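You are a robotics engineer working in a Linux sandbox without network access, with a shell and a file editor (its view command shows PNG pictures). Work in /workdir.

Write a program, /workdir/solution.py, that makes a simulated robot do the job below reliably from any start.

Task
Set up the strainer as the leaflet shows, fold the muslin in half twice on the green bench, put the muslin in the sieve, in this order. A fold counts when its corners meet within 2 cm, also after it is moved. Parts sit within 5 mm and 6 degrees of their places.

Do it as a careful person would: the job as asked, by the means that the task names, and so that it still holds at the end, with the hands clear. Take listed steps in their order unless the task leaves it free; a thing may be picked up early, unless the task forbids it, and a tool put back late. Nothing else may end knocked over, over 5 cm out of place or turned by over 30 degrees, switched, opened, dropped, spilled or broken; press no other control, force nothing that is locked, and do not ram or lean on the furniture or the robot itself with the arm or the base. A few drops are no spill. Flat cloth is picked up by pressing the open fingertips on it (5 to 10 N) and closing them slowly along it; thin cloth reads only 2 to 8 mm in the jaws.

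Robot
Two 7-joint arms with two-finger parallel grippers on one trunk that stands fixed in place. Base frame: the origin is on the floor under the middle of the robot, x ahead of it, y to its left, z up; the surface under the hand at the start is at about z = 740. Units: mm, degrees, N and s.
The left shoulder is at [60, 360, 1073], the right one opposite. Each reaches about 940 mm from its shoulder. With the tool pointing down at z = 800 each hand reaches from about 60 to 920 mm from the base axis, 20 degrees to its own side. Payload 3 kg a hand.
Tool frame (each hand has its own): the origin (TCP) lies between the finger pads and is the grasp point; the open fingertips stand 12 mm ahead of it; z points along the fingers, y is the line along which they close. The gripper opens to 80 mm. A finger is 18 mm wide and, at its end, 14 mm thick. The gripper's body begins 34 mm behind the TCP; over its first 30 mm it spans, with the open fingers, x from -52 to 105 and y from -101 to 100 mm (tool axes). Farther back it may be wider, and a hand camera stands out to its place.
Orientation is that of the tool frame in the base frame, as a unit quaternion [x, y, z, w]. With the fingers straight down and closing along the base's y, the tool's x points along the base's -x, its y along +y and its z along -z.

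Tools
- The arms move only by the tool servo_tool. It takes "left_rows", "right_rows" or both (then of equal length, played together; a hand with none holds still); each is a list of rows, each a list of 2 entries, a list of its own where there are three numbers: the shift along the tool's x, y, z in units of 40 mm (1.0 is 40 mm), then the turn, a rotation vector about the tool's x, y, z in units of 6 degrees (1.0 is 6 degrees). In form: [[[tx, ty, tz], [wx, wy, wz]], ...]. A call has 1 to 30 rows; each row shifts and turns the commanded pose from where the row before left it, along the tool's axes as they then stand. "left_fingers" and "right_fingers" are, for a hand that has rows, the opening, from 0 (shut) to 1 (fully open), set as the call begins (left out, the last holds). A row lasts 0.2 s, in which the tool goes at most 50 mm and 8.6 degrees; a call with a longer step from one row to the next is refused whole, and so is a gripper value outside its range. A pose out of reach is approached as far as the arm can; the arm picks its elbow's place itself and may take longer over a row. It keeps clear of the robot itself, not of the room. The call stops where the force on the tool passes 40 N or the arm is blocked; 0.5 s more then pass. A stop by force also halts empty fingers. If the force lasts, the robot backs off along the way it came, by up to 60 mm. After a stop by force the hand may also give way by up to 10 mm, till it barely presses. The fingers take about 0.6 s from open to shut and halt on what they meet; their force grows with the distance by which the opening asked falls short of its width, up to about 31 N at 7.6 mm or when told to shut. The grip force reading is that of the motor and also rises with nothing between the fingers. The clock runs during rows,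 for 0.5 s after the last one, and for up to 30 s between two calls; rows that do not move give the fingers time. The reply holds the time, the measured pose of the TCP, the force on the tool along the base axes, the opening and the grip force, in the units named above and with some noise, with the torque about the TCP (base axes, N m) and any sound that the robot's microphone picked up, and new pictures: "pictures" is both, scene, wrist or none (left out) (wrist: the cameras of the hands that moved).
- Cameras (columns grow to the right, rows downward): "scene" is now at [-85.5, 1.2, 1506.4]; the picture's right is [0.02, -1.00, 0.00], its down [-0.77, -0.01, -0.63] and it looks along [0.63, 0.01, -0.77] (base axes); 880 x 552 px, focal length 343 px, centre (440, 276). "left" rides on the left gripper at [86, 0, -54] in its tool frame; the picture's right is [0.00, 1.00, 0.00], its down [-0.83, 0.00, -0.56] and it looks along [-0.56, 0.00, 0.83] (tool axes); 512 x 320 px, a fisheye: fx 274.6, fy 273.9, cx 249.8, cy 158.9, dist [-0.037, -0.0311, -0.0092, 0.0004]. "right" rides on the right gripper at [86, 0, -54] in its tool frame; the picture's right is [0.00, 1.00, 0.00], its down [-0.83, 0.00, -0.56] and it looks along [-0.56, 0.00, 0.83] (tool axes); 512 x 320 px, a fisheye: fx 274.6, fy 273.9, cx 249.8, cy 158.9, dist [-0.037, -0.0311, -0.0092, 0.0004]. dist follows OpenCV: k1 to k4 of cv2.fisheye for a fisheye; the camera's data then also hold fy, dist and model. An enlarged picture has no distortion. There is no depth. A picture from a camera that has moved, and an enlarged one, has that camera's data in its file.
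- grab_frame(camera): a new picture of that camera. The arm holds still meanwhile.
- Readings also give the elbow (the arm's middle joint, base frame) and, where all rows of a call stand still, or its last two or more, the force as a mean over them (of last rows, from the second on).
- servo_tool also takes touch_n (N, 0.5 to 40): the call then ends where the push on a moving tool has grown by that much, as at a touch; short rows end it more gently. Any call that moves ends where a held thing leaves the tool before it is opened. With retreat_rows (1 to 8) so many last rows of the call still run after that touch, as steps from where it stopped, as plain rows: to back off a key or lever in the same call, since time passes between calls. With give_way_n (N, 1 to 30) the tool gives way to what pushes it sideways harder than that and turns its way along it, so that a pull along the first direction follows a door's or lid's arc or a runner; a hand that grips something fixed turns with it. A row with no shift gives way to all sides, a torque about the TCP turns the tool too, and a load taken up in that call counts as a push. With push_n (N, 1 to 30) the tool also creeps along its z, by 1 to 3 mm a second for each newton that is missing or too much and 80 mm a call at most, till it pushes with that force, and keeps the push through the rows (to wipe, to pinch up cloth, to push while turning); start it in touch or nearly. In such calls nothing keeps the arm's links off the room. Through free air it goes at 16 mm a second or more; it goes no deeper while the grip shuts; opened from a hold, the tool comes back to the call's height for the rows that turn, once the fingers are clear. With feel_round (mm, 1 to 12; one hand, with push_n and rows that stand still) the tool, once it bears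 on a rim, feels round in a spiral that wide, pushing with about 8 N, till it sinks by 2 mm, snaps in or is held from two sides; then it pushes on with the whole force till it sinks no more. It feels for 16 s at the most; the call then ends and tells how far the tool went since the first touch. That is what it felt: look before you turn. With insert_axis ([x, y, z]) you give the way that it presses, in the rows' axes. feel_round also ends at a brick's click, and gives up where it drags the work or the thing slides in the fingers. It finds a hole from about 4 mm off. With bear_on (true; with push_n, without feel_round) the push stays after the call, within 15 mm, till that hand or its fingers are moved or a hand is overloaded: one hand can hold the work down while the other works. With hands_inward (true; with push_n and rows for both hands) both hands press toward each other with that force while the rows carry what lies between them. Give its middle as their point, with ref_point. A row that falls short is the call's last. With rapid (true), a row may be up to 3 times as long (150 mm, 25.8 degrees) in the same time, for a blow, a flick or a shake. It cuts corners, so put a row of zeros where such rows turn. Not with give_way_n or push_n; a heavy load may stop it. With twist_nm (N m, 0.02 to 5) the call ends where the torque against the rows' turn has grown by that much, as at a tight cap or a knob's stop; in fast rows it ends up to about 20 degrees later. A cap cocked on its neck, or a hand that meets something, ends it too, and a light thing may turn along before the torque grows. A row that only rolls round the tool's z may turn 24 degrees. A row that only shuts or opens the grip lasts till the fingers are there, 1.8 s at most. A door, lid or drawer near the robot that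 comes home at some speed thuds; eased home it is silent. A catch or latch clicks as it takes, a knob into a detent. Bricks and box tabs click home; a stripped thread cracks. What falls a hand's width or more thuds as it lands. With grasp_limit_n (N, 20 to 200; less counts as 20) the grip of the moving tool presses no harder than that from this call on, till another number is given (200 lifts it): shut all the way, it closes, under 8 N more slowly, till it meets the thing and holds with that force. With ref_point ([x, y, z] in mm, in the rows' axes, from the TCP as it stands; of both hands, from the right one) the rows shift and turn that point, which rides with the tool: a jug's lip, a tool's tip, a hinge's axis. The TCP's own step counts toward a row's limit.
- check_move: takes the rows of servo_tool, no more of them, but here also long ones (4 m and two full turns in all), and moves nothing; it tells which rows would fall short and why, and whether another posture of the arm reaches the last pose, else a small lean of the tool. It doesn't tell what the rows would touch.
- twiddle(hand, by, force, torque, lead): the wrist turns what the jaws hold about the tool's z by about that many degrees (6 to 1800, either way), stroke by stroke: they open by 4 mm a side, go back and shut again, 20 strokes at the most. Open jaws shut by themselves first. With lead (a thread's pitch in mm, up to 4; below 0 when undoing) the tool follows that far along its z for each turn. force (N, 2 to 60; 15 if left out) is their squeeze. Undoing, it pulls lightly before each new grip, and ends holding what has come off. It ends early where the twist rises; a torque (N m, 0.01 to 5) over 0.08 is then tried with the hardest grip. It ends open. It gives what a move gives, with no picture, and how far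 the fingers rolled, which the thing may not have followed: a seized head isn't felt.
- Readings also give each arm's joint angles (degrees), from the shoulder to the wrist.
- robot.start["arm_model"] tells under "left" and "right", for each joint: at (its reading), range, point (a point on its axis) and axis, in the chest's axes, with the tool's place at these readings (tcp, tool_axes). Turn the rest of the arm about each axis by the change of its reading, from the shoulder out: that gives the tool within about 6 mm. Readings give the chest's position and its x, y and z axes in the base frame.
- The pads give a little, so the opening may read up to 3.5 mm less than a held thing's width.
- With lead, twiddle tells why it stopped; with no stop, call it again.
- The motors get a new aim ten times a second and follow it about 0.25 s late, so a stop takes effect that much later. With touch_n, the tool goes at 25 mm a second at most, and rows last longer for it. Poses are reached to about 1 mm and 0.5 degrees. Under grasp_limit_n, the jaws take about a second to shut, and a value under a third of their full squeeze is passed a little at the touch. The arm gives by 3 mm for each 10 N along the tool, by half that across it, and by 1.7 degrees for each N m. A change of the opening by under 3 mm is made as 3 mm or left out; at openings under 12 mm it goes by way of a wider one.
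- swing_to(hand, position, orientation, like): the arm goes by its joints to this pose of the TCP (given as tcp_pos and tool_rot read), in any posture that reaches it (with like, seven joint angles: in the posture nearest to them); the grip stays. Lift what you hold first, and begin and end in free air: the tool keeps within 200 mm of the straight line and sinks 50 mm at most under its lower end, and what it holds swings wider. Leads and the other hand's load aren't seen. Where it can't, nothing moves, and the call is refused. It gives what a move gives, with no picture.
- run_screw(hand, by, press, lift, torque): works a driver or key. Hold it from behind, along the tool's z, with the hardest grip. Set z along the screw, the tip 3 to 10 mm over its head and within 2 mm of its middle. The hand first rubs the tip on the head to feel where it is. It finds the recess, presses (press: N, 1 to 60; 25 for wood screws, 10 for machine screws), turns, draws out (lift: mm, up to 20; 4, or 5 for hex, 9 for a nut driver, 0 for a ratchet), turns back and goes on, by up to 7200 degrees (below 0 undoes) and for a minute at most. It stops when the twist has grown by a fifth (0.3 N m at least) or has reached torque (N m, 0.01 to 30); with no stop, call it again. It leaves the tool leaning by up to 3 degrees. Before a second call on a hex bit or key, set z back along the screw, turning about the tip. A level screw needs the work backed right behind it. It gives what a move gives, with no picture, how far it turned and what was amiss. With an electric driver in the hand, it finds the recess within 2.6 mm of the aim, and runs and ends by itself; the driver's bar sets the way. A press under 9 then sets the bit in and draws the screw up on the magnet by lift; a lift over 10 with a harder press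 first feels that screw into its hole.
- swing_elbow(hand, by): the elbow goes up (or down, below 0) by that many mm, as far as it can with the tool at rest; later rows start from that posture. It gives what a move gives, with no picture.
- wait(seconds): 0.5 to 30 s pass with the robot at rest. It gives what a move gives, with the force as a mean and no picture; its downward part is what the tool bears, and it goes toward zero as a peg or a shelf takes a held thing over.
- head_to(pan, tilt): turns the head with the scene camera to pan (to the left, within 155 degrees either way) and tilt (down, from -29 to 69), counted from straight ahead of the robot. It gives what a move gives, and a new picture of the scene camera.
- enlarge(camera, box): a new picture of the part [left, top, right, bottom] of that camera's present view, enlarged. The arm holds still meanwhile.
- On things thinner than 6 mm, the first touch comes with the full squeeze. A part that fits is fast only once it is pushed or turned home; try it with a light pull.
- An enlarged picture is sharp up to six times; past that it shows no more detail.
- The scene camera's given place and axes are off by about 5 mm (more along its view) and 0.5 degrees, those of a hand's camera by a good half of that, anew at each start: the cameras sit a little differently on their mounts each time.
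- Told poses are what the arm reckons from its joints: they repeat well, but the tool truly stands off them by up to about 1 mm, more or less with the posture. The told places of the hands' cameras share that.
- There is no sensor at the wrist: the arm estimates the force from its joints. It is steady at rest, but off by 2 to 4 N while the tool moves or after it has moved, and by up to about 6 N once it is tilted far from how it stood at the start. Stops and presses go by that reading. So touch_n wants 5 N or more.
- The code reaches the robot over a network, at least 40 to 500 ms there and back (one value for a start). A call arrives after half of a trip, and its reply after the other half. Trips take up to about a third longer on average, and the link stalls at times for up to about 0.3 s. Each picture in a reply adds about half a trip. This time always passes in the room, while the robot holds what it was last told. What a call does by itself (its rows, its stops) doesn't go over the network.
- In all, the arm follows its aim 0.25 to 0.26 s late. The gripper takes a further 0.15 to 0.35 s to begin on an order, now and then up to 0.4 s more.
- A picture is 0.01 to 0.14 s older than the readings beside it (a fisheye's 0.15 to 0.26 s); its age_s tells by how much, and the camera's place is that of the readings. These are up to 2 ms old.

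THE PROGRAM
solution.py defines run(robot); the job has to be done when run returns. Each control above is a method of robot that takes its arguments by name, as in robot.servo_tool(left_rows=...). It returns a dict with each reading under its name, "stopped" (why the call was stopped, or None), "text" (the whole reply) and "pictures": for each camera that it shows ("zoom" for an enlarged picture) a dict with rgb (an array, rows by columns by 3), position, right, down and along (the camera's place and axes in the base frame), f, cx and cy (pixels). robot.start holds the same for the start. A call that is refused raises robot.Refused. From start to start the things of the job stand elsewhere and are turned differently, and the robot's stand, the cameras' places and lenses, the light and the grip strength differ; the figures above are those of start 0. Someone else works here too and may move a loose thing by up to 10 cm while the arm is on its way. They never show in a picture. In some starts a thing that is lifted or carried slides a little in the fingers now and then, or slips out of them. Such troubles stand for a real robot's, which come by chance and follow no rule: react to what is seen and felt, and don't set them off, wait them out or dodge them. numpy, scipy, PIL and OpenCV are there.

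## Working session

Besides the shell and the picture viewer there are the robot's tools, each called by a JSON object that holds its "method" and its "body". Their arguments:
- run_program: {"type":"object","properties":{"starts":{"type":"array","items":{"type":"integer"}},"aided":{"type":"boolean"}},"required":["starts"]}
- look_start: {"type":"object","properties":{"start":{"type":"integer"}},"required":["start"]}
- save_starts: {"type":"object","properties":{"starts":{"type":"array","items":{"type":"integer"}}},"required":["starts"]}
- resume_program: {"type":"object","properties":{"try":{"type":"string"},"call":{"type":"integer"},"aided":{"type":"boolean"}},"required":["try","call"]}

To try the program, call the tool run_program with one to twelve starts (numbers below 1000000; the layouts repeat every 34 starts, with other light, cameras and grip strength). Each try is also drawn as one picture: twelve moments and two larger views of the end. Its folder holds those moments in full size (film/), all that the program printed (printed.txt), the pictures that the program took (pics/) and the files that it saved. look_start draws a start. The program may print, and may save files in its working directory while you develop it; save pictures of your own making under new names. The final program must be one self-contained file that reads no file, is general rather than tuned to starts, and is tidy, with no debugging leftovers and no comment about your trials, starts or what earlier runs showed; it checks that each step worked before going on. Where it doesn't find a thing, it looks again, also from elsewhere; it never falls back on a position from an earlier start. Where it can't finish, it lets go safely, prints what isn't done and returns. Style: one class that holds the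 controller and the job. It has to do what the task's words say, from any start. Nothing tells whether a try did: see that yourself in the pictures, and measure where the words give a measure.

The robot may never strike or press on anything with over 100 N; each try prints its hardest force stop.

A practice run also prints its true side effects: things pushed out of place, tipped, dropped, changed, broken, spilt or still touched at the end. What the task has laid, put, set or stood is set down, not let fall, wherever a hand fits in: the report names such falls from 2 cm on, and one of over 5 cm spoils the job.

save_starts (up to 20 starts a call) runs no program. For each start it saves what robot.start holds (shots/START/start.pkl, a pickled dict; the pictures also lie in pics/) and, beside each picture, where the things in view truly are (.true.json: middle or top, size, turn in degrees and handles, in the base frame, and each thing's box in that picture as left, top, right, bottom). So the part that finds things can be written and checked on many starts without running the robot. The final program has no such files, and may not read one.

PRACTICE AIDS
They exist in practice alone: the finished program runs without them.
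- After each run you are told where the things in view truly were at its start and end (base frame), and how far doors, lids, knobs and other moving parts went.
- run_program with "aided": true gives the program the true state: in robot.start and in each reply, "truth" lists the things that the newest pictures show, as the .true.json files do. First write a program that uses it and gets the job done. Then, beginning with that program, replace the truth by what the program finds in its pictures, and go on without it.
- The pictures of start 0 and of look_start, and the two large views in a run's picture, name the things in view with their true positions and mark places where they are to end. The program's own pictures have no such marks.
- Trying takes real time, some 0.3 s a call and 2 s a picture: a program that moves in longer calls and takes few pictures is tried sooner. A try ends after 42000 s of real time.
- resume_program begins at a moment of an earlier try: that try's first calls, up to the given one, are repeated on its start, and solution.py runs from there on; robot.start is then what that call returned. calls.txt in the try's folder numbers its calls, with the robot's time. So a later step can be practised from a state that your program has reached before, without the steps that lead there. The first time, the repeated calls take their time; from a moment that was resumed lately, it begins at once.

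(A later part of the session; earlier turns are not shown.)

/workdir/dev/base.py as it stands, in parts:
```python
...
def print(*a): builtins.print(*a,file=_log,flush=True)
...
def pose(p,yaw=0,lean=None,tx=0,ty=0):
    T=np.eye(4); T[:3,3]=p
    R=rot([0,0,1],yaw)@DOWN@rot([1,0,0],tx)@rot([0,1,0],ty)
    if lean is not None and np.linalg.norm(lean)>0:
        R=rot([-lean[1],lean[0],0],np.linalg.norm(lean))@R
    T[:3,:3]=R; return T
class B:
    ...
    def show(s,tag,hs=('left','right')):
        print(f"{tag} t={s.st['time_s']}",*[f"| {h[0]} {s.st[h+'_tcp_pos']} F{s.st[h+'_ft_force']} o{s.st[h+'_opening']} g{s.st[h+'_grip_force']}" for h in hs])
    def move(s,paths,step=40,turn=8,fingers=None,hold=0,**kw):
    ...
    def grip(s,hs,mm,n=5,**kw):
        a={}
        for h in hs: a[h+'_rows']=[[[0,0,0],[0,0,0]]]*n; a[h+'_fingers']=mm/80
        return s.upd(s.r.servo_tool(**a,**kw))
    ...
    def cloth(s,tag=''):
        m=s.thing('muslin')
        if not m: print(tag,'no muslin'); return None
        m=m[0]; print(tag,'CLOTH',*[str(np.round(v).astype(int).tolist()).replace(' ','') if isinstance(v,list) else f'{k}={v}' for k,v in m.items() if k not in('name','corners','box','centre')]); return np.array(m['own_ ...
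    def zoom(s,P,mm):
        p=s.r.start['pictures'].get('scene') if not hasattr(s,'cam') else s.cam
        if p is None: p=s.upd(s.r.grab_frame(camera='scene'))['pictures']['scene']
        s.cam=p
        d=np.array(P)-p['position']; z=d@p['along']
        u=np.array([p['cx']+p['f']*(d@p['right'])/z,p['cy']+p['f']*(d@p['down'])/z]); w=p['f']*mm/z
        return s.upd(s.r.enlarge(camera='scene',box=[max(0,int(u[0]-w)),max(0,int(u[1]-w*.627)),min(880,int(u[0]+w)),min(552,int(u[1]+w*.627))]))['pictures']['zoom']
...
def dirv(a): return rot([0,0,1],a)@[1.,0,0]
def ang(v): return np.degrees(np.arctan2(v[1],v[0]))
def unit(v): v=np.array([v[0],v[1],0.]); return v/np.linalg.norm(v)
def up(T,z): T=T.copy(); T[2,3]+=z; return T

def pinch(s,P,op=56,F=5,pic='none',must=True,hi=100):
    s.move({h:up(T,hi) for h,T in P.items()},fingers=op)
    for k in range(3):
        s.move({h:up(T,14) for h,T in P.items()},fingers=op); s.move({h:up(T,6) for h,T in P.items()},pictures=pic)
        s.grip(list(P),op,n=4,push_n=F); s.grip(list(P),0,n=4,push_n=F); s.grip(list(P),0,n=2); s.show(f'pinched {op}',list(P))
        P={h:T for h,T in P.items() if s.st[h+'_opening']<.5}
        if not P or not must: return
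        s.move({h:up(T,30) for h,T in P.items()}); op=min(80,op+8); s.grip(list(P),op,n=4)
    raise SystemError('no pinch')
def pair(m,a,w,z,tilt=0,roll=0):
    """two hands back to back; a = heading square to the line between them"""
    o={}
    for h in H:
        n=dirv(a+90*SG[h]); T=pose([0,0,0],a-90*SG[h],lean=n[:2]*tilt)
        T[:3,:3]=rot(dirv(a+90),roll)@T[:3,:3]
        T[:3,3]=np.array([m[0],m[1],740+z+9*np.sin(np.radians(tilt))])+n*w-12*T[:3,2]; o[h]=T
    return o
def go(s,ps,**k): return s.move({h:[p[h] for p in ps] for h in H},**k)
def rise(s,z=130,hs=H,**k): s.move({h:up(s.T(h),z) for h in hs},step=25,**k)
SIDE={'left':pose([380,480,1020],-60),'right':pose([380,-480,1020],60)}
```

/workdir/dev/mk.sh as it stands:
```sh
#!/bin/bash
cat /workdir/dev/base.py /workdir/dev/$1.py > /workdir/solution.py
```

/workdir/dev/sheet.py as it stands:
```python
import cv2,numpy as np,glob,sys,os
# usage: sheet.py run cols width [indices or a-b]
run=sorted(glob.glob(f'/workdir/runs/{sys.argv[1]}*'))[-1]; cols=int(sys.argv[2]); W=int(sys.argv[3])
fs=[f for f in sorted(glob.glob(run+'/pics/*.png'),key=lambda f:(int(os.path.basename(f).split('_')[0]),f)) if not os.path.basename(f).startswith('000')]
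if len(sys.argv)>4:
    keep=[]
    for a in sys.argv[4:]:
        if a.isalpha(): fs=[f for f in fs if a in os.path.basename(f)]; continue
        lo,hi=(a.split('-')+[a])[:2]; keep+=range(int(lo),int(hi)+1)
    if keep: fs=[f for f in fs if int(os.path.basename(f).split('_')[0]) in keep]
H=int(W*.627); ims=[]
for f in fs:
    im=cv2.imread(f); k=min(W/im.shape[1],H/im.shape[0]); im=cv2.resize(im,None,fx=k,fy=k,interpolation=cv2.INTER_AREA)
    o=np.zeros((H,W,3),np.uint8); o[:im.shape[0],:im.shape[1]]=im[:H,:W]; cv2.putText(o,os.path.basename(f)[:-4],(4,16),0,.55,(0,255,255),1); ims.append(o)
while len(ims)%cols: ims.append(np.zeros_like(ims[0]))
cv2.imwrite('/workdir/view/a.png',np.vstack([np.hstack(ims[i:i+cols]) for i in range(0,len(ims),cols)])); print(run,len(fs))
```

View /workdir/view/a.png

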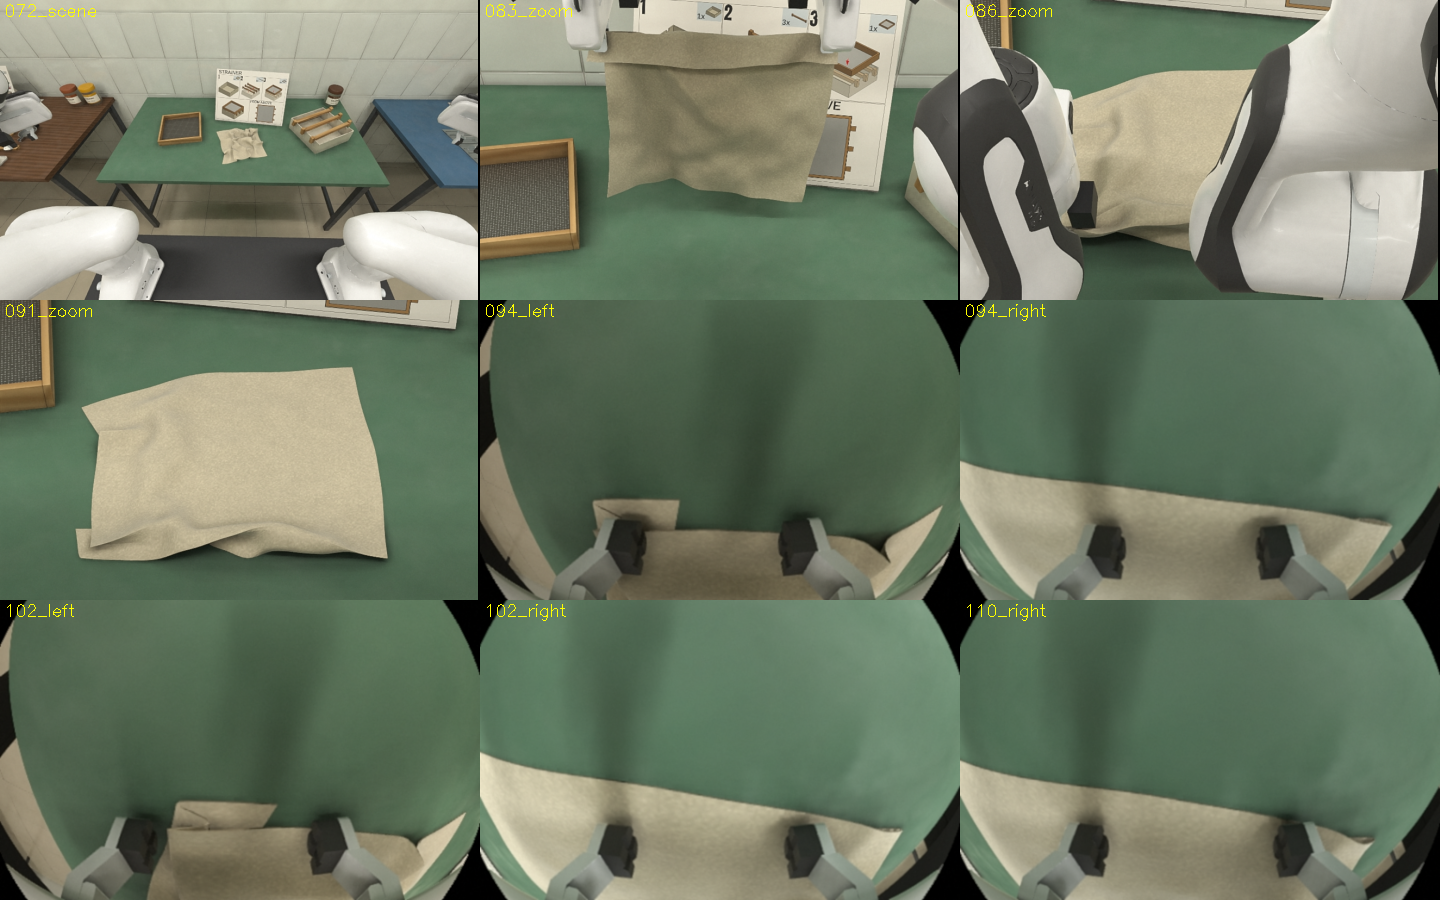

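```bash
cd /workdir && python3 - <<'E'
import json
for s in (1,2,4,6,8,9,22,25):
    t=json.load(open(f'shots/{s}/pics/000_scene.true.json'))['things']
    print(s,*[f"{x['name'][:9]}{[int(v) for v in (x.get('centre') or x.get('top'))[:2]]}{x.get('yaw','')}" for x in t[:-1]], [[int(v) for v in c[:2]] for x in t if x['name']=='muslin' for c in x['own_corners']])
E
```

```text
1 straining[766, -485]-72.0 wooden be[467, 252]-91.0 wooden be[476, -67]-88.0 wooden be[515, -384]-90.0 sieve[691, 249]43.0 muslin[678, -109] green ben[770, -100]-90.0 [[482, 24], [545, -293], [863, -237], [800, 80]]
2 straining[615, -385]-19.0 wooden be[444, 285]95.0 wooden be[385, -25]-93.0 wooden be[391, -322]-92.0 sieve[636, 266]-85.0 muslin[579, -69] green ben[670, -50]-90.0 sieve[636, 266]-85.0 [[400, 84], [427, -238], [750, -217], [722, 105]]
4 straining[641, -323]-108.0 wooden be[436, 335]-83.0 wooden be[413, 22]-98.0 wooden be[433, -307]92.0 sieve[644, 362]53.0 muslin[664, 8] green ben[720, 0]-90.0 [[470, 142], [529, -175], [847, -123], [788, 195]]
6 straining[636, -352]82.0 wooden be[385, 365]94.0 wooden be[385, -21]-96.0 wooden be[432, -399]93.0 sieve[568, 367]-92.0 muslin[550, 25] green ben[670, 0]-90.0 [[362, 165], [409, -151], [729, -111], [678, 208]]
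8 straining[562, -429]161.0 wooden be[338, 210]-85.0 wooden be[321, -109]-78.0 wooden be[312, -434]-88.0 sieve[558, 233]116.0 muslin[572, -100] green ben[620, -100]-90.0 [[391, 51], [422, -270], [745, -245], [713, 76]]
9 straining[756, -397]119.0 wooden be[452, 373]-70.0 wooden be[436, -8]-96.0 wooden be[499, -254]-92.0 sieve[667, 384]-167.0 muslin[635, -10] green ben[720, 0]-90.0 sieve[667, 384]-167.0 [[459, 146], [479, -173], [802, -161], [781, 162]]
22 straining[737, -374]97.0 wooden be[375, 400]87.0 wooden be[389, 16]-89.0 wooden be[397, -392]-105.0 sieve[567, 302]12.0 muslin[585, -29] green ben[670, 0]-90.0 sieve[567, 302]12.0 [[398, 86], [467, -223], [780, -142], [692, 169]]
25 straining[542, -351]166.0 wooden be[310, 322]-89.0 wooden be[316, -5]-99.0 wooden be[329, -376]-83.0 sieve[570, 354]-76.0 muslin[530, -12] green ben[620, 0]-90.0 sieve[570, 354]-76.0 [[343, 101], [413, -206], [725, -124], [636, 185]]
```

```bash
cd /workdir && cat > dev/e8.py <<'E'
def run(robot):
    s=B(robot); s.move(SIDE); s.zoom([580,-69,740],260); c=s.cloth('start')
    def trial(h,p,yaw,op,F,mode):
        T=pose([*p,752],yaw)
        s.move({h:[up(T,80),up(T,14)]},fingers=op); s.move({h:up(T,6)},hold=2)
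        f0=np.array(s.st[h+'_ft_force']); t0=np.array(s.st[h+'_ft_torque'])
        s.grip([h],op,n=5,push_n=F); z=s.st[h+'_tcp_pos'][2]; f1=np.array(s.st[h+'_ft_force']); t1=np.array(s.st[h+'_ft_torque']); R=s.T(h)[:3,:3]
        ta=s.st['time_s']
        if mode=='push': s.grip([h],0,n=4,push_n=F)
        elif mode=='fast': s.grip([h],0,n=4)
        elif mode=='step':
            for o in np.arange(op-6,10,-8): s.grip([h],o,n=1)
        s.grip([h],0,n=2,pictures='wrist')
        print(h,p,yaw,op,F,mode,'z',z,s.st[h+'_tcp_pos'][2],'f0',f0,'f1',f1,'dtq_tool',np.round(R.T@(t1-t0),2),'tilt',np.round(np.degrees(R[2,:2]),2),'OPEN',s.st[h+'_opening'],'dt',round(s.st['time_s']-ta,1)); s.cloth('   ')
        s.grip([h],op,n=4); s.move({h:up(T,80)},pictures='wrist'); s.cloth('   ')
    for h,g in (('left',1),('right',-1)):
        for k,(p,yaw,op,F,mode) in enumerate([((480,-20),-90,56,5,'push'),((580,-20),0,56,5,'push'),((660,-20),-90,56,9,'push'),((480,-90),0,56,9,'fast'),((580,-90),-90,56,7,'step'),((660,-90),0,56,3,'push')]):
            trial(h,p,yaw*g,op,F,mode)
        s.move({h:up(s.T(h),100)}); s.move({h:SIDE[h]})
E
dev/mk.sh e8
```

```text
(no output)
```

{"method": "run_program", "body": {"starts": [2], "aided": true}}

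```text
start 2: the program ran to its end; ended at 209 s after 98 calls; force stops 0; side effects: none; picture: runs/017_start2/film.png
truly, at the start (base frame, mm): straining tub middle [615.0, -385.0, 777.0], turned -19.0 degrees; wooden bearer middle [444.0, 285.0, 759.0], turned 95.0 degrees; wooden bearer middle [385.0, -25.0, 759.0], turned -93.0 degrees; wooden bearer middle [391.0, -322.0, 759.0], turned -92.0 degrees; sieve middle [636.0, 266.0, 758.0], turned -85.0 degrees; muslin middle [579.0, -69.0, 740.0], its own corners [[400.0, 84.0, 741.0], [427.0, -238.0, 741.0], [750.0, -217.0, 741.0], [722.0, 105.0, 741.0]], 100% lying open; green bench top [670.0, -50.0, 740.0], turned -90.0 degrees; sieve top [636.0, 266.0, 744.0], turned -85.0 degrees; leaflet middle [887.0, -76.0, 873.0], turned -91.0 degrees
truly, at the end (base frame, mm): straining tub middle [615.0, -385.0, 777.0], turned -19.0 degrees; wooden bearer middle [444.0, 285.0, 759.0], turned 95.0 degrees; wooden bearer middle [385.0, -25.0, 759.0], turned -93.0 degrees; wooden bearer middle [391.0, -322.0, 759.0], turned -92.0 degrees; sieve middle [636.0, 266.0, 758.0], turned -85.0 degrees; muslin middle [562.0, -69.0, 743.0], its own corners [[402.0, 83.0, 741.0], [423.0, -222.0, 741.0], [699.0, -223.0, 741.0], [698.0, 93.0, 741.0]], 87% lying open; green bench top [670.0, -50.0, 740.0], turned -90.0 degrees; sieve top [636.0, 266.0, 744.0], turned -85.0 degrees
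```

```bash
cd /workdir && cat $(ls -d runs/* | tail -1)/log.txt; python3 dev/sheet.py "" 6 260 
```

```text
start CLOTH top_z=741.0 [[400,84,741],[427,-238,741],[750,-217,741],[722,105,741]] lies_open=1.0
left (480, -20) -90 56 5 push z 753.7 753.5 f0 [0.6 0.  1.1] f1 [-0.8 -0.6  1.7] dtq_tool [-0.24  0.21  0.  ] tilt [-0.16 -0.16] OPEN 0.0 dt 3.5
    CLOTH top_z=742.0 [[419,77,741],[431,-229,741],[754,-222,741],[732,101,741]] lies_open=1.0
    CLOTH top_z=741.0 [[401,82,741],[428,-239,741],[750,-218,741],[723,104,741]] lies_open=1.0
left (580, -20) 0 56 5 push z 753.5 753.5 f0 [0.3 1.1 1.4] f1 [0.4 1.  2.9] dtq_tool [0.   0.03 0.09] tilt [-0.23  0.  ] OPEN 1.9 dt 4.3
    CLOTH top_z=759.0 [[416,79,741],[429,-225,741],[745,-208,741],[695,101,741]] lies_open=0.93
    CLOTH top_z=752.0 [[405,78,741],[427,-238,741],[749,-222,741],[716,99,741]] lies_open=1.0
left (660, -20) -90 56 9 push z 753.3 753.2 f0 [ 0.3 -0.1  0.4] f1 [-1.1  1.2  8.8] dtq_tool [ 0.21 -0.02 -0.19] tilt [-0.08  0.08] OPEN 1.9 dt 4.3
    CLOTH top_z=760.0 [[430,74,741],[434,-225,741],[754,-214,741],[702,94,741]] lies_open=0.92
    CLOTH top_z=751.0 [[415,83,741],[433,-238,741],[754,-220,741],[723,98,741]] lies_open=1.0
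left (480, -90) 0 56 9 fast z 753.4 753.3 f0 [1.  0.3 0. ] f1 [0.  1.9 8.8] dtq_tool [ 0.22  0.03 -0.16] tilt [-0.23  0.  ] OPEN 2.2 dt 7.3
    CLOTH top_z=765.0 [[398,54,741],[421,-206,741],[744,-222,741],[717,97,741]] lies_open=0.92
    CLOTH top_z=756.0 [[407,78,741],[431,-236,741],[752,-221,741],[726,98,741]] lies_open=1.0
left (580, -90) -90 56 7 step z 753.4 753.4 f0 [ 1.  -0.6  0.7] f1 [-0.2 -0.3  5.9] dtq_tool [ 0.26 -0.05 -0.02] tilt [-0.16  0.  ] OPEN 3.4 dt 14.3
    CLOTH top_z=764.0 [[428,64,741],[432,-209,741],[740,-210,741],[685,104,741]] lies_open=0.85
    CLOTH top_z=761.0 [[422,88,741],[414,-207,741],[736,-214,741],[691,105,741]] lies_open=0.92
left (660, -90) 0 56 3 push z 754.5 753.4 f0 [ 0.1 -0.2  0.6] f1 [ 0.5 -0.2  1.4] dtq_tool [-0.06  0.14 -0.09] tilt [0.11 0.11] OPEN 0.0 dt 3.4
    CLOTH top_z=761.0 [[422,88,741],[414,-207,741],[736,-214,741],[691,105,741]] lies_open=0.92
    CLOTH top_z=758.0 [[432,87,741],[413,-218,741],[735,-229,741],[700,88,741]] lies_open=0.92
right (480, -20) 90 56 5 push z 753.5 753.5 f0 [-0.1  0.6 -0.2] f1 [0.9 0.8 4.1] dtq_tool [ 0.14 -0.1  -0.13] tilt [0.   0.16] OPEN 2.0 dt 4.4
    CLOTH top_z=760.0 [[441,83,741],[412,-218,741],[734,-228,741],[702,90,741]] lies_open=0.9
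    CLOTH top_z=760.0 [[418,84,741],[413,-225,741],[734,-228,741],[702,90,741]] lies_open=0.95
right (580, -20) 0 56 5 push z 753.3 753.3 f0 [ 0.2 -0.6  0.4] f1 [-0.5  0.4  4.8] dtq_tool [-0.03 -0.05 -0.03] tilt [0. 0.] OPEN 1.9 dt 4.9
    CLOTH top_z=760.0 [[434,96,741],[414,-225,741],[736,-216,741],[669,86,741]] lies_open=0.9
    CLOTH top_z=759.0 [[428,90,741],[411,-228,741],[733,-232,741],[695,86,741]] lies_open=0.94
right (660, -20) 90 56 9 push z 753.5 753.5 f0 [-0.8 -0.7  0.9] f1 [-1.2  0.1  9.4] dtq_tool [-0.14  0.05 -0.08] tilt [-0.24 -0.24] OPEN 1.9 dt 4.7
    CLOTH top_z=769.0 [[432,93,741],[414,-226,741],[737,-224,741],[680,82,744]] lies_open=0.9
    CLOTH top_z=760.0 [[428,93,741],[414,-226,741],[737,-227,741],[693,85,741]] lies_open=0.94
right (480, -90) 0 56 9 fast z 753.1 753.1 f0 [0.  0.2 1. ] f1 [-0.5  0.3  9.5] dtq_tool [ 0.26 -0.08  0.06] tilt [-0.11  0.11] OPEN 1.9 dt 4.1
    CLOTH top_z=766.0 [[400,57,741],[407,-194,741],[727,-230,741],[696,85,741]] lies_open=0.89
    CLOTH top_z=763.0 [[402,68,741],[415,-227,741],[734,-229,741],[700,86,741]] lies_open=0.95
right (580, -90) 90 56 7 step z 753.3 755.6 f0 [-0.7 -0.9  0.3] f1 [-1.7 -2.2  6.4] dtq_tool [-0.07 -0.16 -0.13] tilt [0. 0.] OPEN 3.1 dt 10.6
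    CLOTH top_z=770.0 [[410,62,741],[421,-212,741],[696,-237,741],[698,76,741]] lies_open=0.82
    CLOTH top_z=767.0 [[421,77,741],[418,-220,741],[692,-241,741],[701,62,741]] lies_open=0.82
right (660, -90) 0 56 3 push z 755.1 753.4 f0 [0.  0.6 1.1] f1 [0.2 0.2 1.5] dtq_tool [-0.14  0.09 -0.05] tilt [ 0.11 -0.23] OPEN 0.0 dt 4.4
    CLOTH top_z=768.0 [[420,77,741],[418,-220,741],[689,-246,741],[701,65,741]] lies_open=0.83
    CLOTH top_z=766.0 [[402,83,741],[423,-222,741],[699,-223,741],[698,93,741]] lies_open=0.87
/workdir/runs/017_start2 25
```

```bash
cd /workdir && cat >> dev/base.py <<'E'
def square(C,a,half=161.5):
    return np.array([np.array([C[0],C[1],740.])+dirv(a)*half*i+dirv(a+90)*half*j for i,j in ((-1,1),(-1,-1),(1,-1),(1,1))])
def stretch(s,c,ks,tg,d=24,F=5,over=2):
    P={};Q={}
    for h,k in ks.items():
        b=unit(unit(c[k-1]-c[k])+unit(c[(k+1)%4]-c[k])); 
        P[h]=pose([*(c[k]+b*d)[:2],752],-60*SG[h]); Q[h]=pose([*(tg[k]+unit(tg[k-2]-tg[k])*(d-over))[:2],752],-60*SG[h])
    s.move({h:[up(T,90),up(T,14)] for h,T in P.items()},fingers=0); s.move({h:up(T,5) for h,T in P.items()})
    s.grip(list(P),0,n=4,push_n=F); s.show('press')
    for h in Q: Q[h][2,3]=s.T(h)[2,3]
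    s.move(Q,step=8,push_n=F); s.show('pulled'); rise(s,90)
E
cat > dev/e9.py <<'E'
def run(robot):
    s=B(robot); c=s.cloth('start')
    tg=square([610,20],0)
    for ks in ({'left':0,'right':2},{'left':3,'right':1},{'left':0,'right':2}):
        stretch(s,c,ks,tg); s.move(SIDE); s.zoom([610,20,740],260); c=s.cloth('after'); print(np.round([np.linalg.norm(c[i]-c[j]) for i,j in ((0,1),(1,2),(2,3),(3,0),(0,2),(1,3))]))
E
dev/mk.sh e9
```

```text
(no output)
```

{"method": "resume_program", "body": {"try": "009_start10", "call": 52, "aided": true}}

```text
start 10: the program ran to its end; ended at 188 s after 21 calls; force stops 0; side effects: none; picture: runs/018_start10/film.png
truly, at the start (base frame, mm): straining tub middle [751.0, -448.0, 777.0], turned 117.0 degrees; wooden bearer middle [489.0, 422.0, 759.0], turned 81.0 degrees; wooden bearer middle [438.0, -5.0, 759.0], turned -91.0 degrees; wooden bearer middle [517.0, -384.0, 759.0], turned 81.0 degrees; sieve middle [687.0, 338.0, 758.0], turned 10.0 degrees; muslin middle [667.0, 3.0, 750.0], its own corners [[517.0, 98.0, 741.0], [574.0, -137.0, 741.0], [784.0, -94.0, 741.0], [759.0, 152.0, 741.0]], 57% lying open; green bench top [770.0, 0.0, 740.0], turned -90.0 degrees; sieve top [687.0, 338.0, 744.0], turned 10.0 degrees
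truly, at the end (base frame, mm): straining tub middle [751.0, -448.0, 777.0], turned 117.0 degrees; wooden bearer middle [688.0, -479.0, 819.0], turned 118.0 degrees; wooden bearer middle [752.0, -447.0, 819.0], turned -63.0 degrees; wooden bearer middle [817.0, -414.0, 819.0], turned 117.0 degrees; sieve middle [773.0, 363.0, 758.0], turned 10.0 degrees; muslin middle [619.0, 17.0, 741.0], its own corners [[453.0, 180.0, 741.0], [455.0, -139.0, 741.0], [773.0, -141.0, 744.0], [773.0, 181.0, 741.0]], 100% lying open; green bench top [770.0, 0.0, 740.0], turned -90.0 degrees; sieve top [773.0, 363.0, 744.0], turned 10.0 degrees
```

```bash
cd /workdir && cat $(ls -d runs/* | tail -1)/log.txt; python3 dev/sheet.py "" 3 440 zoom
```

```text
start CLOTH top_z=776.0 [[517,98,741],[574,-137,741],[784,-94,741],[759,152,741]] lies_open=0.57
press t=148.8 | l [537.5, 85.4, 753.7] F[-0.9, 0.7, 3.1] o0.0 g32.2 | r [764.9, -79.7, 752.2] F[-0.7, -0.1, 4.9] o0.0 g32.6
pulled t=152.4 | l [465.2, 165.2, 753.6] F[2.7, -2.7, 2.5] o0.0 g32.7 | r [756.3, -125.2, 752.3] F[1.2, 4.2, 4.3] o0.0 g32.7
after CLOTH top_z=760.0 [[456,162,741],[490,-142,741],[799,-134,741],[767,155,741]] lies_open=0.89
[306. 309. 291. 311. 453. 406.]
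press t=165.9 | l [750.8, 137.3, 753.8] F[0.5, -0.6, 2.5] o0.0 g32.7 | r [505.3, -123.9, 752.9] F[0.5, 1.4, 0.8] o0.0 g32.3
pulled t=167.9 | l [756.0, 164.4, 753.6] F[-0.1, -2.2, 4.8] o0.0 g32.5 | r [465.4, -125.2, 752.7] F[2.8, 2.1, 5.7] o0.0 g32.5
after CLOTH top_z=745.0 [[453,180,741],[455,-139,741],[774,-138,745],[772,183,741]] lies_open=1.0
[319. 319. 321. 319. 452. 452.]
press t=180.4 | l [469.9, 163.4, 755.4] F[-0.6, 1.7, 0.3] o0.0 g32.5 | r [757.7, -121.1, 752.0] F[-0.6, 0.4, 6.8] o0.0 g32.5
pulled t=181.4 | l [465.0, 165.8, 754.1] F[0.2, -1.0, 2.7] o0.0 g32.8 | r [756.5, -125.1, 752.0] F[-0.5, 3.1, 4.7] o0.0 g32.2
after CLOTH top_z=747.0 [[453,180,741],[455,-139,741],[773,-141,744],[773,181,741]] lies_open=1.0
[319. 318. 322. 320. 453. 451.]
/workdir/runs/018_start10 3
```

View /workdir/view/a.png

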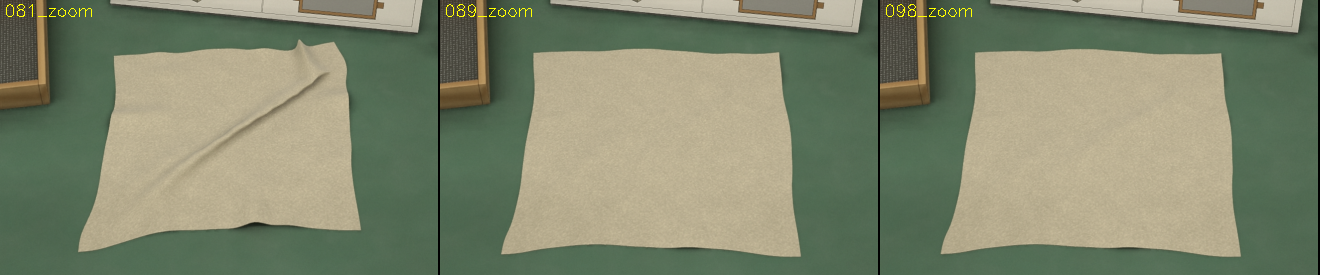

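```bash
cd /workdir && tail -9 runs/018_start10/calls.txt | head -3; sed -i 's/def pinch(s,P,op=56,F=5/def pinch(s,P,op=56,F=8/; s/s.grip(list(P),op,n=4,push_n=F)/s.grip(list(P),op,n=6,push_n=F)/' dev/base.py && cat > dev/e10.py <<'E'
def run(robot):
    s=B(robot); c=s.cloth('start')
    l,r=(c[0]+c[3])/2,(c[1]+c[2])/2; m=(l+r)/2; a=ang(l-r)-90; w=140
    pinch(s,pair(m,a,w,0),56,pic='wrist'); s.zoom([600,20,800],260); s.cloth('pinched')
    b=-50; d=dirv(b); q=np.array([590,0,0])
    go(s,[pair(m,a,w,165)],step=15); s.zoom([600,20,800],260); s.cloth('hang'); s.show('')
    go(s,[pair(q+d*50,b/2,w,165),pair(q+d*100,b,w,165),pair(q+d*100,b,w,145),pair(q+d*50,b,w,110)],step=15); s.zoom([600,20,800],260); s.cloth('lay')
    go(s,[pair(q-d*50,b,w,15,roll=-15),pair(q-d*70,b,w,8,roll=-15)],step=10,pictures='wrist'); s.zoom([600,20,800],260); s.cloth('laid')
    s.grip(H,40,n=4,pictures='wrist'); rise(s); s.move(SIDE); s.zoom([600,0,740],260); c=s.cloth('fold1')
E
dev/mk.sh e10
```

```text
65 173.2 s servo_tool
66 173.6 s enlarge
67 177.9 s servo_tool
```

{"method": "resume_program", "body": {"try": "018_start10", "call": 66, "aided": true}}

```text
start 10: the program ran to its end; ended at 210 s after 18 calls; force stops 0; side effects: none; picture: runs/019_start10/film.png
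truly, at the start (base frame, mm): straining tub middle [751.0, -448.0, 777.0], turned 117.0 degrees; wooden bearer middle [489.0, 422.0, 759.0], turned 81.0 degrees; wooden bearer middle [438.0, -5.0, 759.0], turned -91.0 degrees; wooden bearer middle [517.0, -384.0, 759.0], turned 81.0 degrees; sieve middle [687.0, 338.0, 758.0], turned 10.0 degrees; muslin middle [667.0, 3.0, 750.0], its own corners [[517.0, 98.0, 741.0], [574.0, -137.0, 741.0], [784.0, -94.0, 741.0], [759.0, 152.0, 741.0]], 57% lying open; green bench top [770.0, 0.0, 740.0], turned -90.0 degrees; sieve top [687.0, 338.0, 744.0], turned 10.0 degrees
truly, at the end (base frame, mm): straining tub middle [751.0, -448.0, 777.0], turned 117.0 degrees; wooden bearer middle [688.0, -479.0, 819.0], turned 118.0 degrees; wooden bearer middle [752.0, -447.0, 819.0], turned -63.0 degrees; wooden bearer middle [817.0, -414.0, 819.0], turned 117.0 degrees; sieve middle [773.0, 363.0, 758.0], turned 10.0 degrees; muslin middle [584.0, 2.0, 742.0], its own corners [[758.0, 54.0, 741.0], [513.0, -154.0, 741.0], [509.0, -159.0, 742.0], [755.0, 50.0, 741.0]], 54% lying open; green bench top [770.0, 0.0, 740.0], turned -90.0 degrees; sieve top [773.0, 363.0, 744.0], turned 10.0 degrees
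```

```bash
cd /workdir && cat $(ls -d runs/* | tail -1)/log.txt; python3 dev/sheet.py "" 4 380
```

```text
start CLOTH top_z=745.0 [[453,180,741],[455,-139,741],[774,-138,745],[772,183,741]] lies_open=1.0
pinched 56 t=187.3 | l [613.8, 160.7, 753.6] F[0.0, -1.3, 7.8] o2.1 g41.2 | r [615.4, -118.1, 752.4] F[-1.1, 3.2, 8.0] o2.1 g41.7
pinched CLOTH top_z=760.0 [[480,183,741],[482,-139,741],[752,-140,741],[746,183,741]] lies_open=0.88
hang CLOTH top_z=921.0 [[594,184,762],[619,-134,762],[621,-142,763],[615,180,764]] lies_open=0.11
 t=191.2 | l [612.7, 161.5, 913.1] F[-0.3, -1.6, 0.5] o2.1 g42.1 | r [613.6, -118.4, 913.8] F[-0.8, 1.2, -1.8] o2.1 g41.6
lay CLOTH top_z=868.0 [[778,28,741],[533,-174,741],[528,-180,742],[775,23,741]] lies_open=0.23
laid CLOTH top_z=766.0 [[758,54,741],[513,-154,741],[509,-159,742],[754,51,742]] lies_open=0.52
fold1 CLOTH top_z=760.0 [[758,54,741],[513,-154,741],[509,-159,742],[755,50,741]] lies_open=0.54
/workdir/runs/019_start10 13
```

View /workdir/view/a.png

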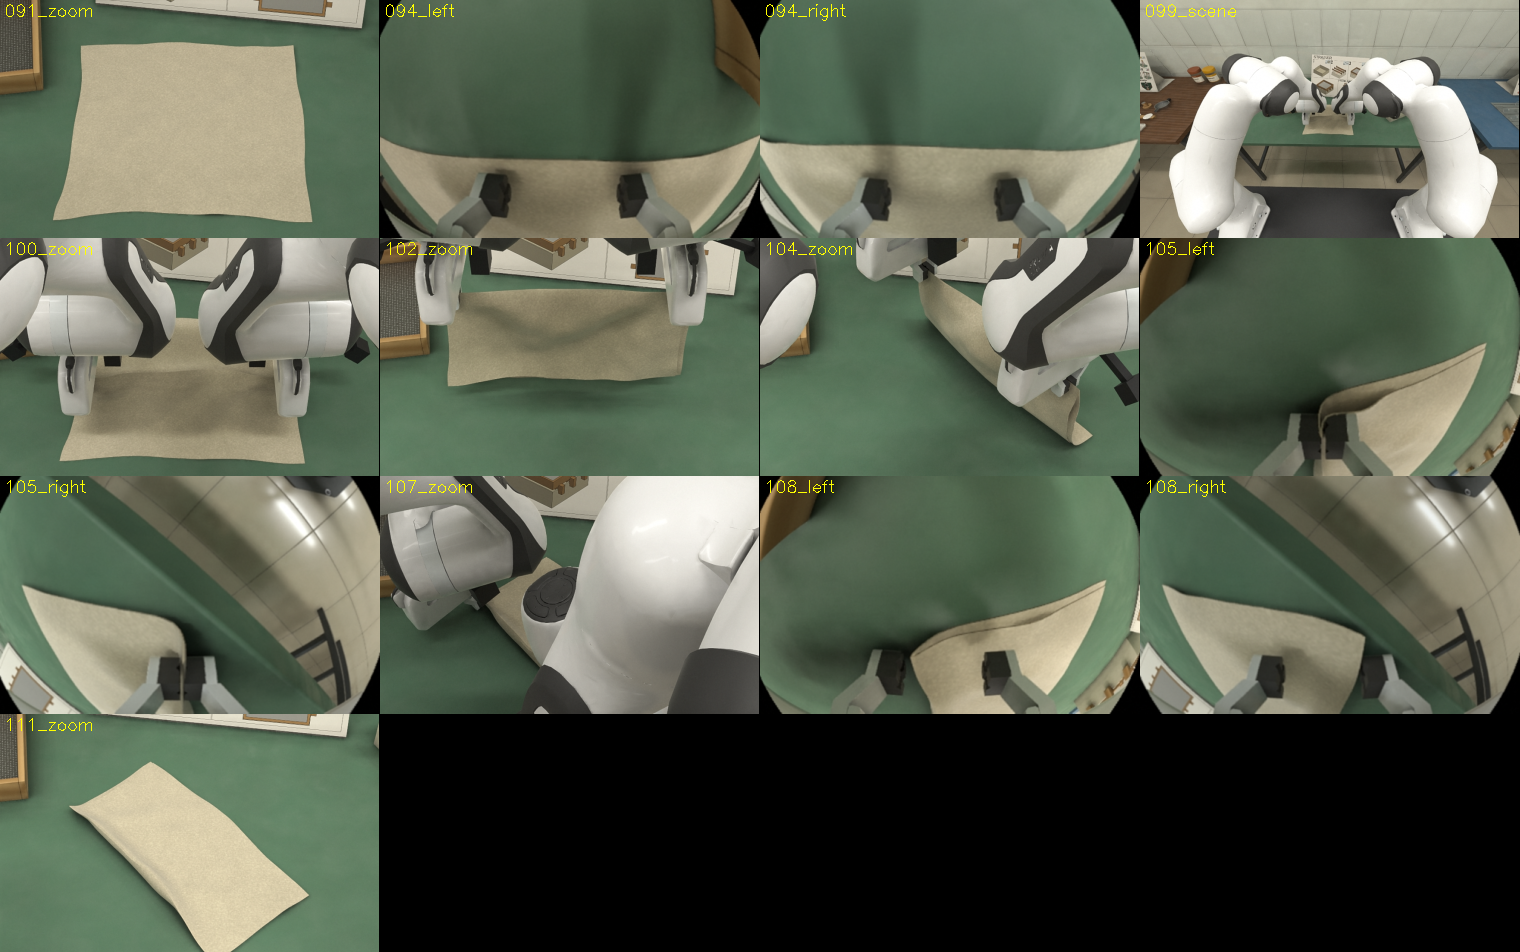

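```bash
cd /workdir && tail -1 runs/019_start10/calls.txt; cat > dev/e11.py <<'E'
def run(robot):
    s=B(robot); c=s.cloth('start')
    m=np.array([580,0,0])
    for a,tilt in ((40,22),(0,22),(20,15)):
        go(s,[pair(m,a,170,130,tilt)],fingers=56)
        for w in (120,90,70,55,45):
            try: r=go(s,[pair(m,a,w,130,tilt)],step=5,touch_n=8)
            except SystemError: r={'stopped':1}
            s.show(f'{a} {tilt} {w}'); print('   ',s.st['left_joint angles'],s.st['right_joint angles'],s.st['left_elbow'],s.st['right_elbow'])
            if r['stopped']: break
        s.zoom([560,0,950],330)
        go(s,[pair(m,a,170,130,tilt)])
E
dev/mk.sh e11
```

```text
84 210.2 s enlarge
```

{"method": "resume_program", "body": {"try": "019_start10", "call": 84, "aided": true}}

```text
start 10: the program ran to its end; ended at 257 s after 25 calls; force stops 0; side effects: none; picture: runs/020_start10/film.png
truly, at the start (base frame, mm): straining tub middle [751.0, -448.0, 777.0], turned 117.0 degrees; wooden bearer middle [489.0, 422.0, 759.0], turned 81.0 degrees; wooden bearer middle [438.0, -5.0, 759.0], turned -91.0 degrees; wooden bearer middle [517.0, -384.0, 759.0], turned 81.0 degrees; sieve middle [687.0, 338.0, 758.0], turned 10.0 degrees; muslin middle [667.0, 3.0, 750.0], its own corners [[517.0, 98.0, 741.0], [574.0, -137.0, 741.0], [784.0, -94.0, 741.0], [759.0, 152.0, 741.0]], 57% lying open; green bench top [770.0, 0.0, 740.0], turned -90.0 degrees; sieve top [687.0, 338.0, 744.0], turned 10.0 degrees
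truly, at the end (base frame, mm): straining tub middle [751.0, -448.0, 777.0], turned 117.0 degrees; wooden bearer middle [688.0, -479.0, 819.0], turned 118.0 degrees; wooden bearer middle [752.0, -447.0, 819.0], turned -63.0 degrees; wooden bearer middle [817.0, -414.0, 819.0], turned 117.0 degrees; sieve middle [773.0, 363.0, 758.0], turned 10.0 degrees; muslin middle [584.0, 2.0, 742.0], its own corners [[758.0, 54.0, 741.0], [513.0, -154.0, 741.0], [509.0, -159.0, 742.0], [755.0, 50.0, 741.0]], 54% lying open; green bench top [770.0, 0.0, 740.0], turned -90.0 degrees; sieve top [773.0, 363.0, 744.0], turned 10.0 degrees; leaflet middle [938.0, -50.0, 873.0], turned -98.0 degrees
```

```bash
cd /workdir && cat $(ls -d runs/* | tail -1)/log.txt; python3 dev/sheet.py "" 2 560 zoom
```

```text
start CLOTH top_z=760.0 [[758,54,741],[513,-154,741],[509,-159,742],[755,50,741]] lies_open=0.54
40 22 120 t=218.2 | l [500.7, 95.7, 883.8] F[-0.6, 0.7, -0.9] o56.1 g0.0 | r [660.3, -94.5, 884.8] F[1.0, -0.9, -0.7] o56.1 g0.0
    [57.4, 11.4, -20.5, 142.3, 58.3, 9.9, -68.5] [144.4, -75.3, -102.5, 92.2, -53.4, 73.2, -82.6] [158.9, 258.9, 1367.8] [359.0, -475.0, 1135.9]
40 22 90 t=220.2 | l [519.0, 72.4, 884.4] F[-0.8, 0.0, -0.3] o56.1 g0.0 | r [641.0, -72.4, 884.0] F[0.9, 0.3, -1.6] o56.1 g0.1
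    [61.1, 15.2, -23.8, 137.5, 56.2, 12.0, -64.2] [145.0, -75.0, -102.3, 94.9, -53.4, 71.7, -79.1] [164.1, 239.9, 1357.9] [360.0, -471.1, 1137.9]
40 22 70 t=222.1 | l [531.9, 57.3, 884.3] F[-1.1, 0.7, -1.9] o56.1 g0.1 | r [628.1, -57.2, 884.4] F[0.0, 0.0, 0.3] o56.1 g0.0
    [61.1, 17.6, -23.9, 134.1, 54.5, 13.4, -62.3] [145.5, -74.7, -102.2, 97.0, -54.0, 70.3, -77.4] [170.1, 229.9, 1351.1] [361.0, -468.9, 1139.9]
40 22 55 t=223.7 | l [542.0, 45.1, 885.2] F[-0.5, 0.3, -0.6] o56.1 g0.0 | r [618.3, -45.4, 884.0] F[1.8, 0.1, -0.7] o56.1 g0.1
    [61.3, 19.4, -24.1, 131.5, 53.1, 14.5, -60.3] [146.1, -74.5, -102.2, 98.2, -54.2, 69.4, -75.8] [174.1, 221.9, 1346.2] [361.8, -466.0, 1141.1]
40 22 45 t=224.9 | l [548.9, 38.3, 884.5] F[-1.0, -0.4, -1.2] o56.1 g0.1 | r [611.9, -38.6, 885.1] F[1.2, 0.5, -2.2] o56.1 g0.0
    [60.8, 20.6, -23.6, 129.7, 53.7, 14.9, -59.8] [146.5, -74.5, -102.1, 98.6, -53.9, 69.4, -74.9] [177.9, 217.1, 1342.0] [362.1, -463.1, 1141.0]
0 22 120 t=233.8 | l [579.7, 124.5, 884.6] F[0.1, 1.0, -1.2] o56.1 g0.0 | r [579.7, -124.8, 884.4] F[-0.7, -0.6, -0.3] o56.1 g0.0
    [45.7, 20.2, -24.6, 125.1, 49.8, 38.4, -107.6] [125.5, -65.2, -103.6, 123.7, -61.9, 46.8, -34.4] [209.8, 256.1, 1344.0] [297.1, -554.0, 1188.1]
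0 22 90 t=236.0 | l [580.8, 94.2, 884.9] F[-0.7, 1.9, -0.1] o56.1 g0.0 | r [579.9, -95.7, 884.5] F[0.5, 0.1, -0.2] o56.1 g0.1
    [47.1, 21.6, -23.1, 123.0, 49.7, 37.6, -104.0] [129.9, -65.0, -104.4, 121.9, -62.6, 45.8, -31.6] [211.0, 245.2, 1339.0] [311.0, -535.0, 1188.2]
0 22 70 t=238.5 | l [579.2, 73.7, 884.1] F[1.8, 0.7, -3.1] o56.1 g0.1 | r [579.7, -74.5, 884.6] F[0.2, 1.4, -0.2] o56.1 g0.0
    [47.7, 22.4, -21.9, 121.7, 50.0, 37.3, -102.7] [133.3, -65.2, -104.9, 120.1, -62.3, 46.0, -30.4] [212.0, 239.1, 1335.9] [321.0, -520.9, 1186.0]
0 22 55 t=240.1 | l [579.6, 59.9, 884.1] F[-0.4, -0.3, -0.8] o56.1 g0.1 | r [580.4, -59.1, 884.3] F[-0.8, 0.5, -0.5] o56.1 g0.0
    [50.0, 23.6, -23.2, 120.3, 50.7, 37.7, -101.8] [135.5, -66.2, -104.9, 118.5, -63.2, 46.6, -28.9] [210.8, 230.9, 1332.0] [328.1, -512.1, 1181.1]
0 22 45 t=241.4 | l [580.5, 48.7, 885.1] F[0.2, 0.1, 0.1] o56.1 g0.1 | r [579.4, -49.0, 884.8] F[-0.5, 1.2, 0.4] o56.1 g0.1
    [50.8, 24.2, -23.0, 119.3, 50.0, 37.4, -99.6] [136.9, -66.0, -105.2, 118.1, -63.6, 46.1, -27.5] [211.0, 226.1, 1329.8] [331.9, -505.0, 1182.1]
20 15 120 t=247.9 | l [537.1, 115.8, 883.2] F[-2.1, -0.2, 0.7] o56.1 g0.2 | r [622.1, -115.9, 884.2] F[-0.6, 1.3, 0.0] o56.1 g0.1
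    [55.9, 14.9, -28.0, 135.0, 41.4, 26.2, -77.0] [135.6, -66.9, -104.0, 109.5, -58.8, 61.2, -56.5] [176.9, 256.0, 1360.0] [329.2, -512.0, 1178.1]
20 15 90 t=250.2 | l [548.1, 88.1, 884.4] F[0.0, -0.1, 0.3] o56.1 g0.1 | r [611.7, -87.6, 884.3] F[0.6, -0.5, -0.1] o56.1 g0.0
    [56.7, 17.7, -27.0, 130.9, 40.4, 27.0, -73.6] [138.1, -67.9, -103.6, 109.6, -59.9, 60.7, -53.3] [183.0, 242.0, 1352.1] [337.0, -501.2, 1174.1]
20 15 70 t=251.9 | l [555.6, 68.6, 884.3] F[-0.5, 0.7, -0.4] o56.1 g0.1 | r [604.7, -67.8, 883.2] F[-0.9, -0.4, -0.6] o56.1 g0.0
    [58.9, 20.3, -28.2, 127.6, 41.4, 28.3, -72.5] [140.6, -67.7, -104.0, 109.1, -60.1, 60.5, -51.3] [185.0, 227.9, 1343.8] [342.0, -489.0, 1175.0]
20 15 55 t=253.3 | l [559.7, 54.8, 883.6] F[1.1, 1.4, -1.9] o56.1 g0.2 | r [600.4, -55.3, 884.6] F[0.9, 0.1, -0.2] o56.1 g0.1
    [59.1, 21.7, -27.5, 125.7, 41.3, 28.3, -71.6] [142.1, -67.7, -104.0, 108.5, -59.7, 60.7, -50.3] [188.1, 221.0, 1340.0] [346.0, -480.8, 1173.8]
20 15 45 t=254.6 | l [563.4, 45.0, 884.0] F[-0.9, 0.8, -0.4] o56.1 g0.0 | r [596.3, -45.3, 883.4] F[-0.5, -0.6, 0.5] o56.1 g0.1
    [59.0, 22.7, -27.2, 123.8, 40.9, 29.6, -70.4] [143.1, -67.6, -104.3, 108.7, -60.3, 60.0, -49.1] [189.9, 217.0, 1336.0] [348.0, -476.0, 1174.8]
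/workdir/runs/020_start10 4
```

View /workdir/view/a.png

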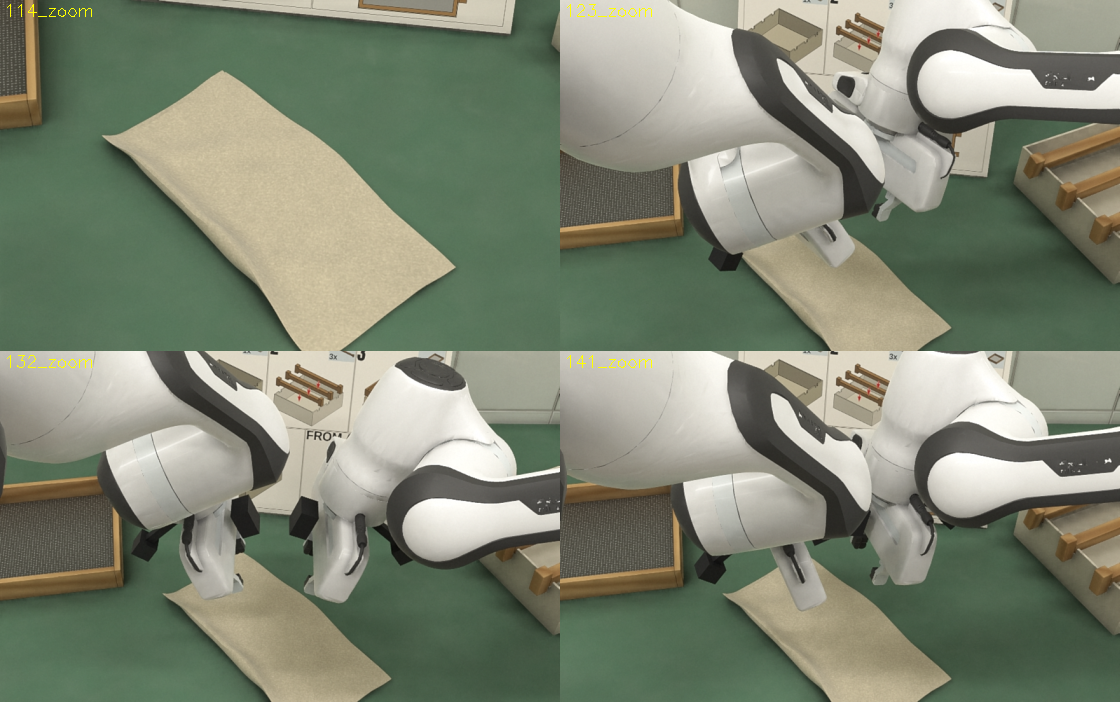

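```bash
cd /workdir && cat > dev/e12.py <<'E'
def run(robot):
    s=B(robot); c=s.cloth('start'); print(s.st['left_joint angles'],s.st['right_joint angles'])
    e=c.mean(0); a=ang(c[0]+c[3]-c[1]-c[2]); m=e+dirv(a+90)*76; w=52; t=16
    go(s,[pair(m,a,140,130,t)],fingers=60)
    pinch(s,pair(m,a,w,0,t),60,pic='wrist'); s.zoom([600,0,800],260); s.cloth('pinched')
    b=0; d=dirv(b); q=np.array([590,0,0])
    go(s,[pair(m,a,w,165,t)],step=15,pictures='wrist'); s.zoom([600,0,800],260); s.cloth('hang'); s.show('')
    go(s,[pair(q+d*50,(a+b)/2,w,165,t),pair(q+d*100,b,w,165,t),pair(q+d*100,b,w,145,t),pair(q+d*50,b,w,110,t)],step=15); s.zoom([600,0,800],260); s.cloth('lay')
    go(s,[pair(q-d*50,b,w,18,t,roll=-10),pair(q-d*70,b,w,10,t,roll=-10)],step=10,pictures='wrist'); s.zoom([600,0,800],260); s.cloth('laid')
    s.grip(H,40,n=4,pictures='wrist'); rise(s); s.move(SIDE); s.zoom([600,0,740],180); c=s.cloth('fold2')
E
dev/mk.sh e12
```

```text
(no output)
```

{"method": "resume_program", "body": {"try": "019_start10", "call": 84, "aided": true}}

```text
start 10: the program ran to its end; ended at 251 s after 19 calls; force stops 0; side effects: none; picture: runs/021_start10/film.png
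truly, at the start (base frame, mm): straining tub middle [751.0, -448.0, 777.0], turned 117.0 degrees; wooden bearer middle [489.0, 422.0, 759.0], turned 81.0 degrees; wooden bearer middle [438.0, -5.0, 759.0], turned -91.0 degrees; wooden bearer middle [517.0, -384.0, 759.0], turned 81.0 degrees; sieve middle [687.0, 338.0, 758.0], turned 10.0 degrees; muslin middle [667.0, 3.0, 750.0], its own corners [[517.0, 98.0, 741.0], [574.0, -137.0, 741.0], [784.0, -94.0, 741.0], [759.0, 152.0, 741.0]], 57% lying open; green bench top [770.0, 0.0, 740.0], turned -90.0 degrees; sieve top [687.0, 338.0, 744.0], turned 10.0 degrees
truly, at the end (base frame, mm): straining tub middle [751.0, -448.0, 777.0], turned 117.0 degrees; wooden bearer middle [688.0, -479.0, 819.0], turned 118.0 degrees; wooden bearer middle [752.0, -447.0, 819.0], turned -63.0 degrees; wooden bearer middle [817.0, -414.0, 819.0], turned 117.0 degrees; sieve middle [773.0, 363.0, 758.0], turned 10.0 degrees; muslin middle [571.0, 40.0, 749.0], its own corners [[699.0, 18.0, 741.0], [590.0, 100.0, 741.0], [622.0, -54.0, 741.0], [659.0, -46.0, 741.0]], 35% lying open; green bench top [770.0, 0.0, 740.0], turned -90.0 degrees; sieve top [773.0, 363.0, 744.0], turned 10.0 degrees
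```

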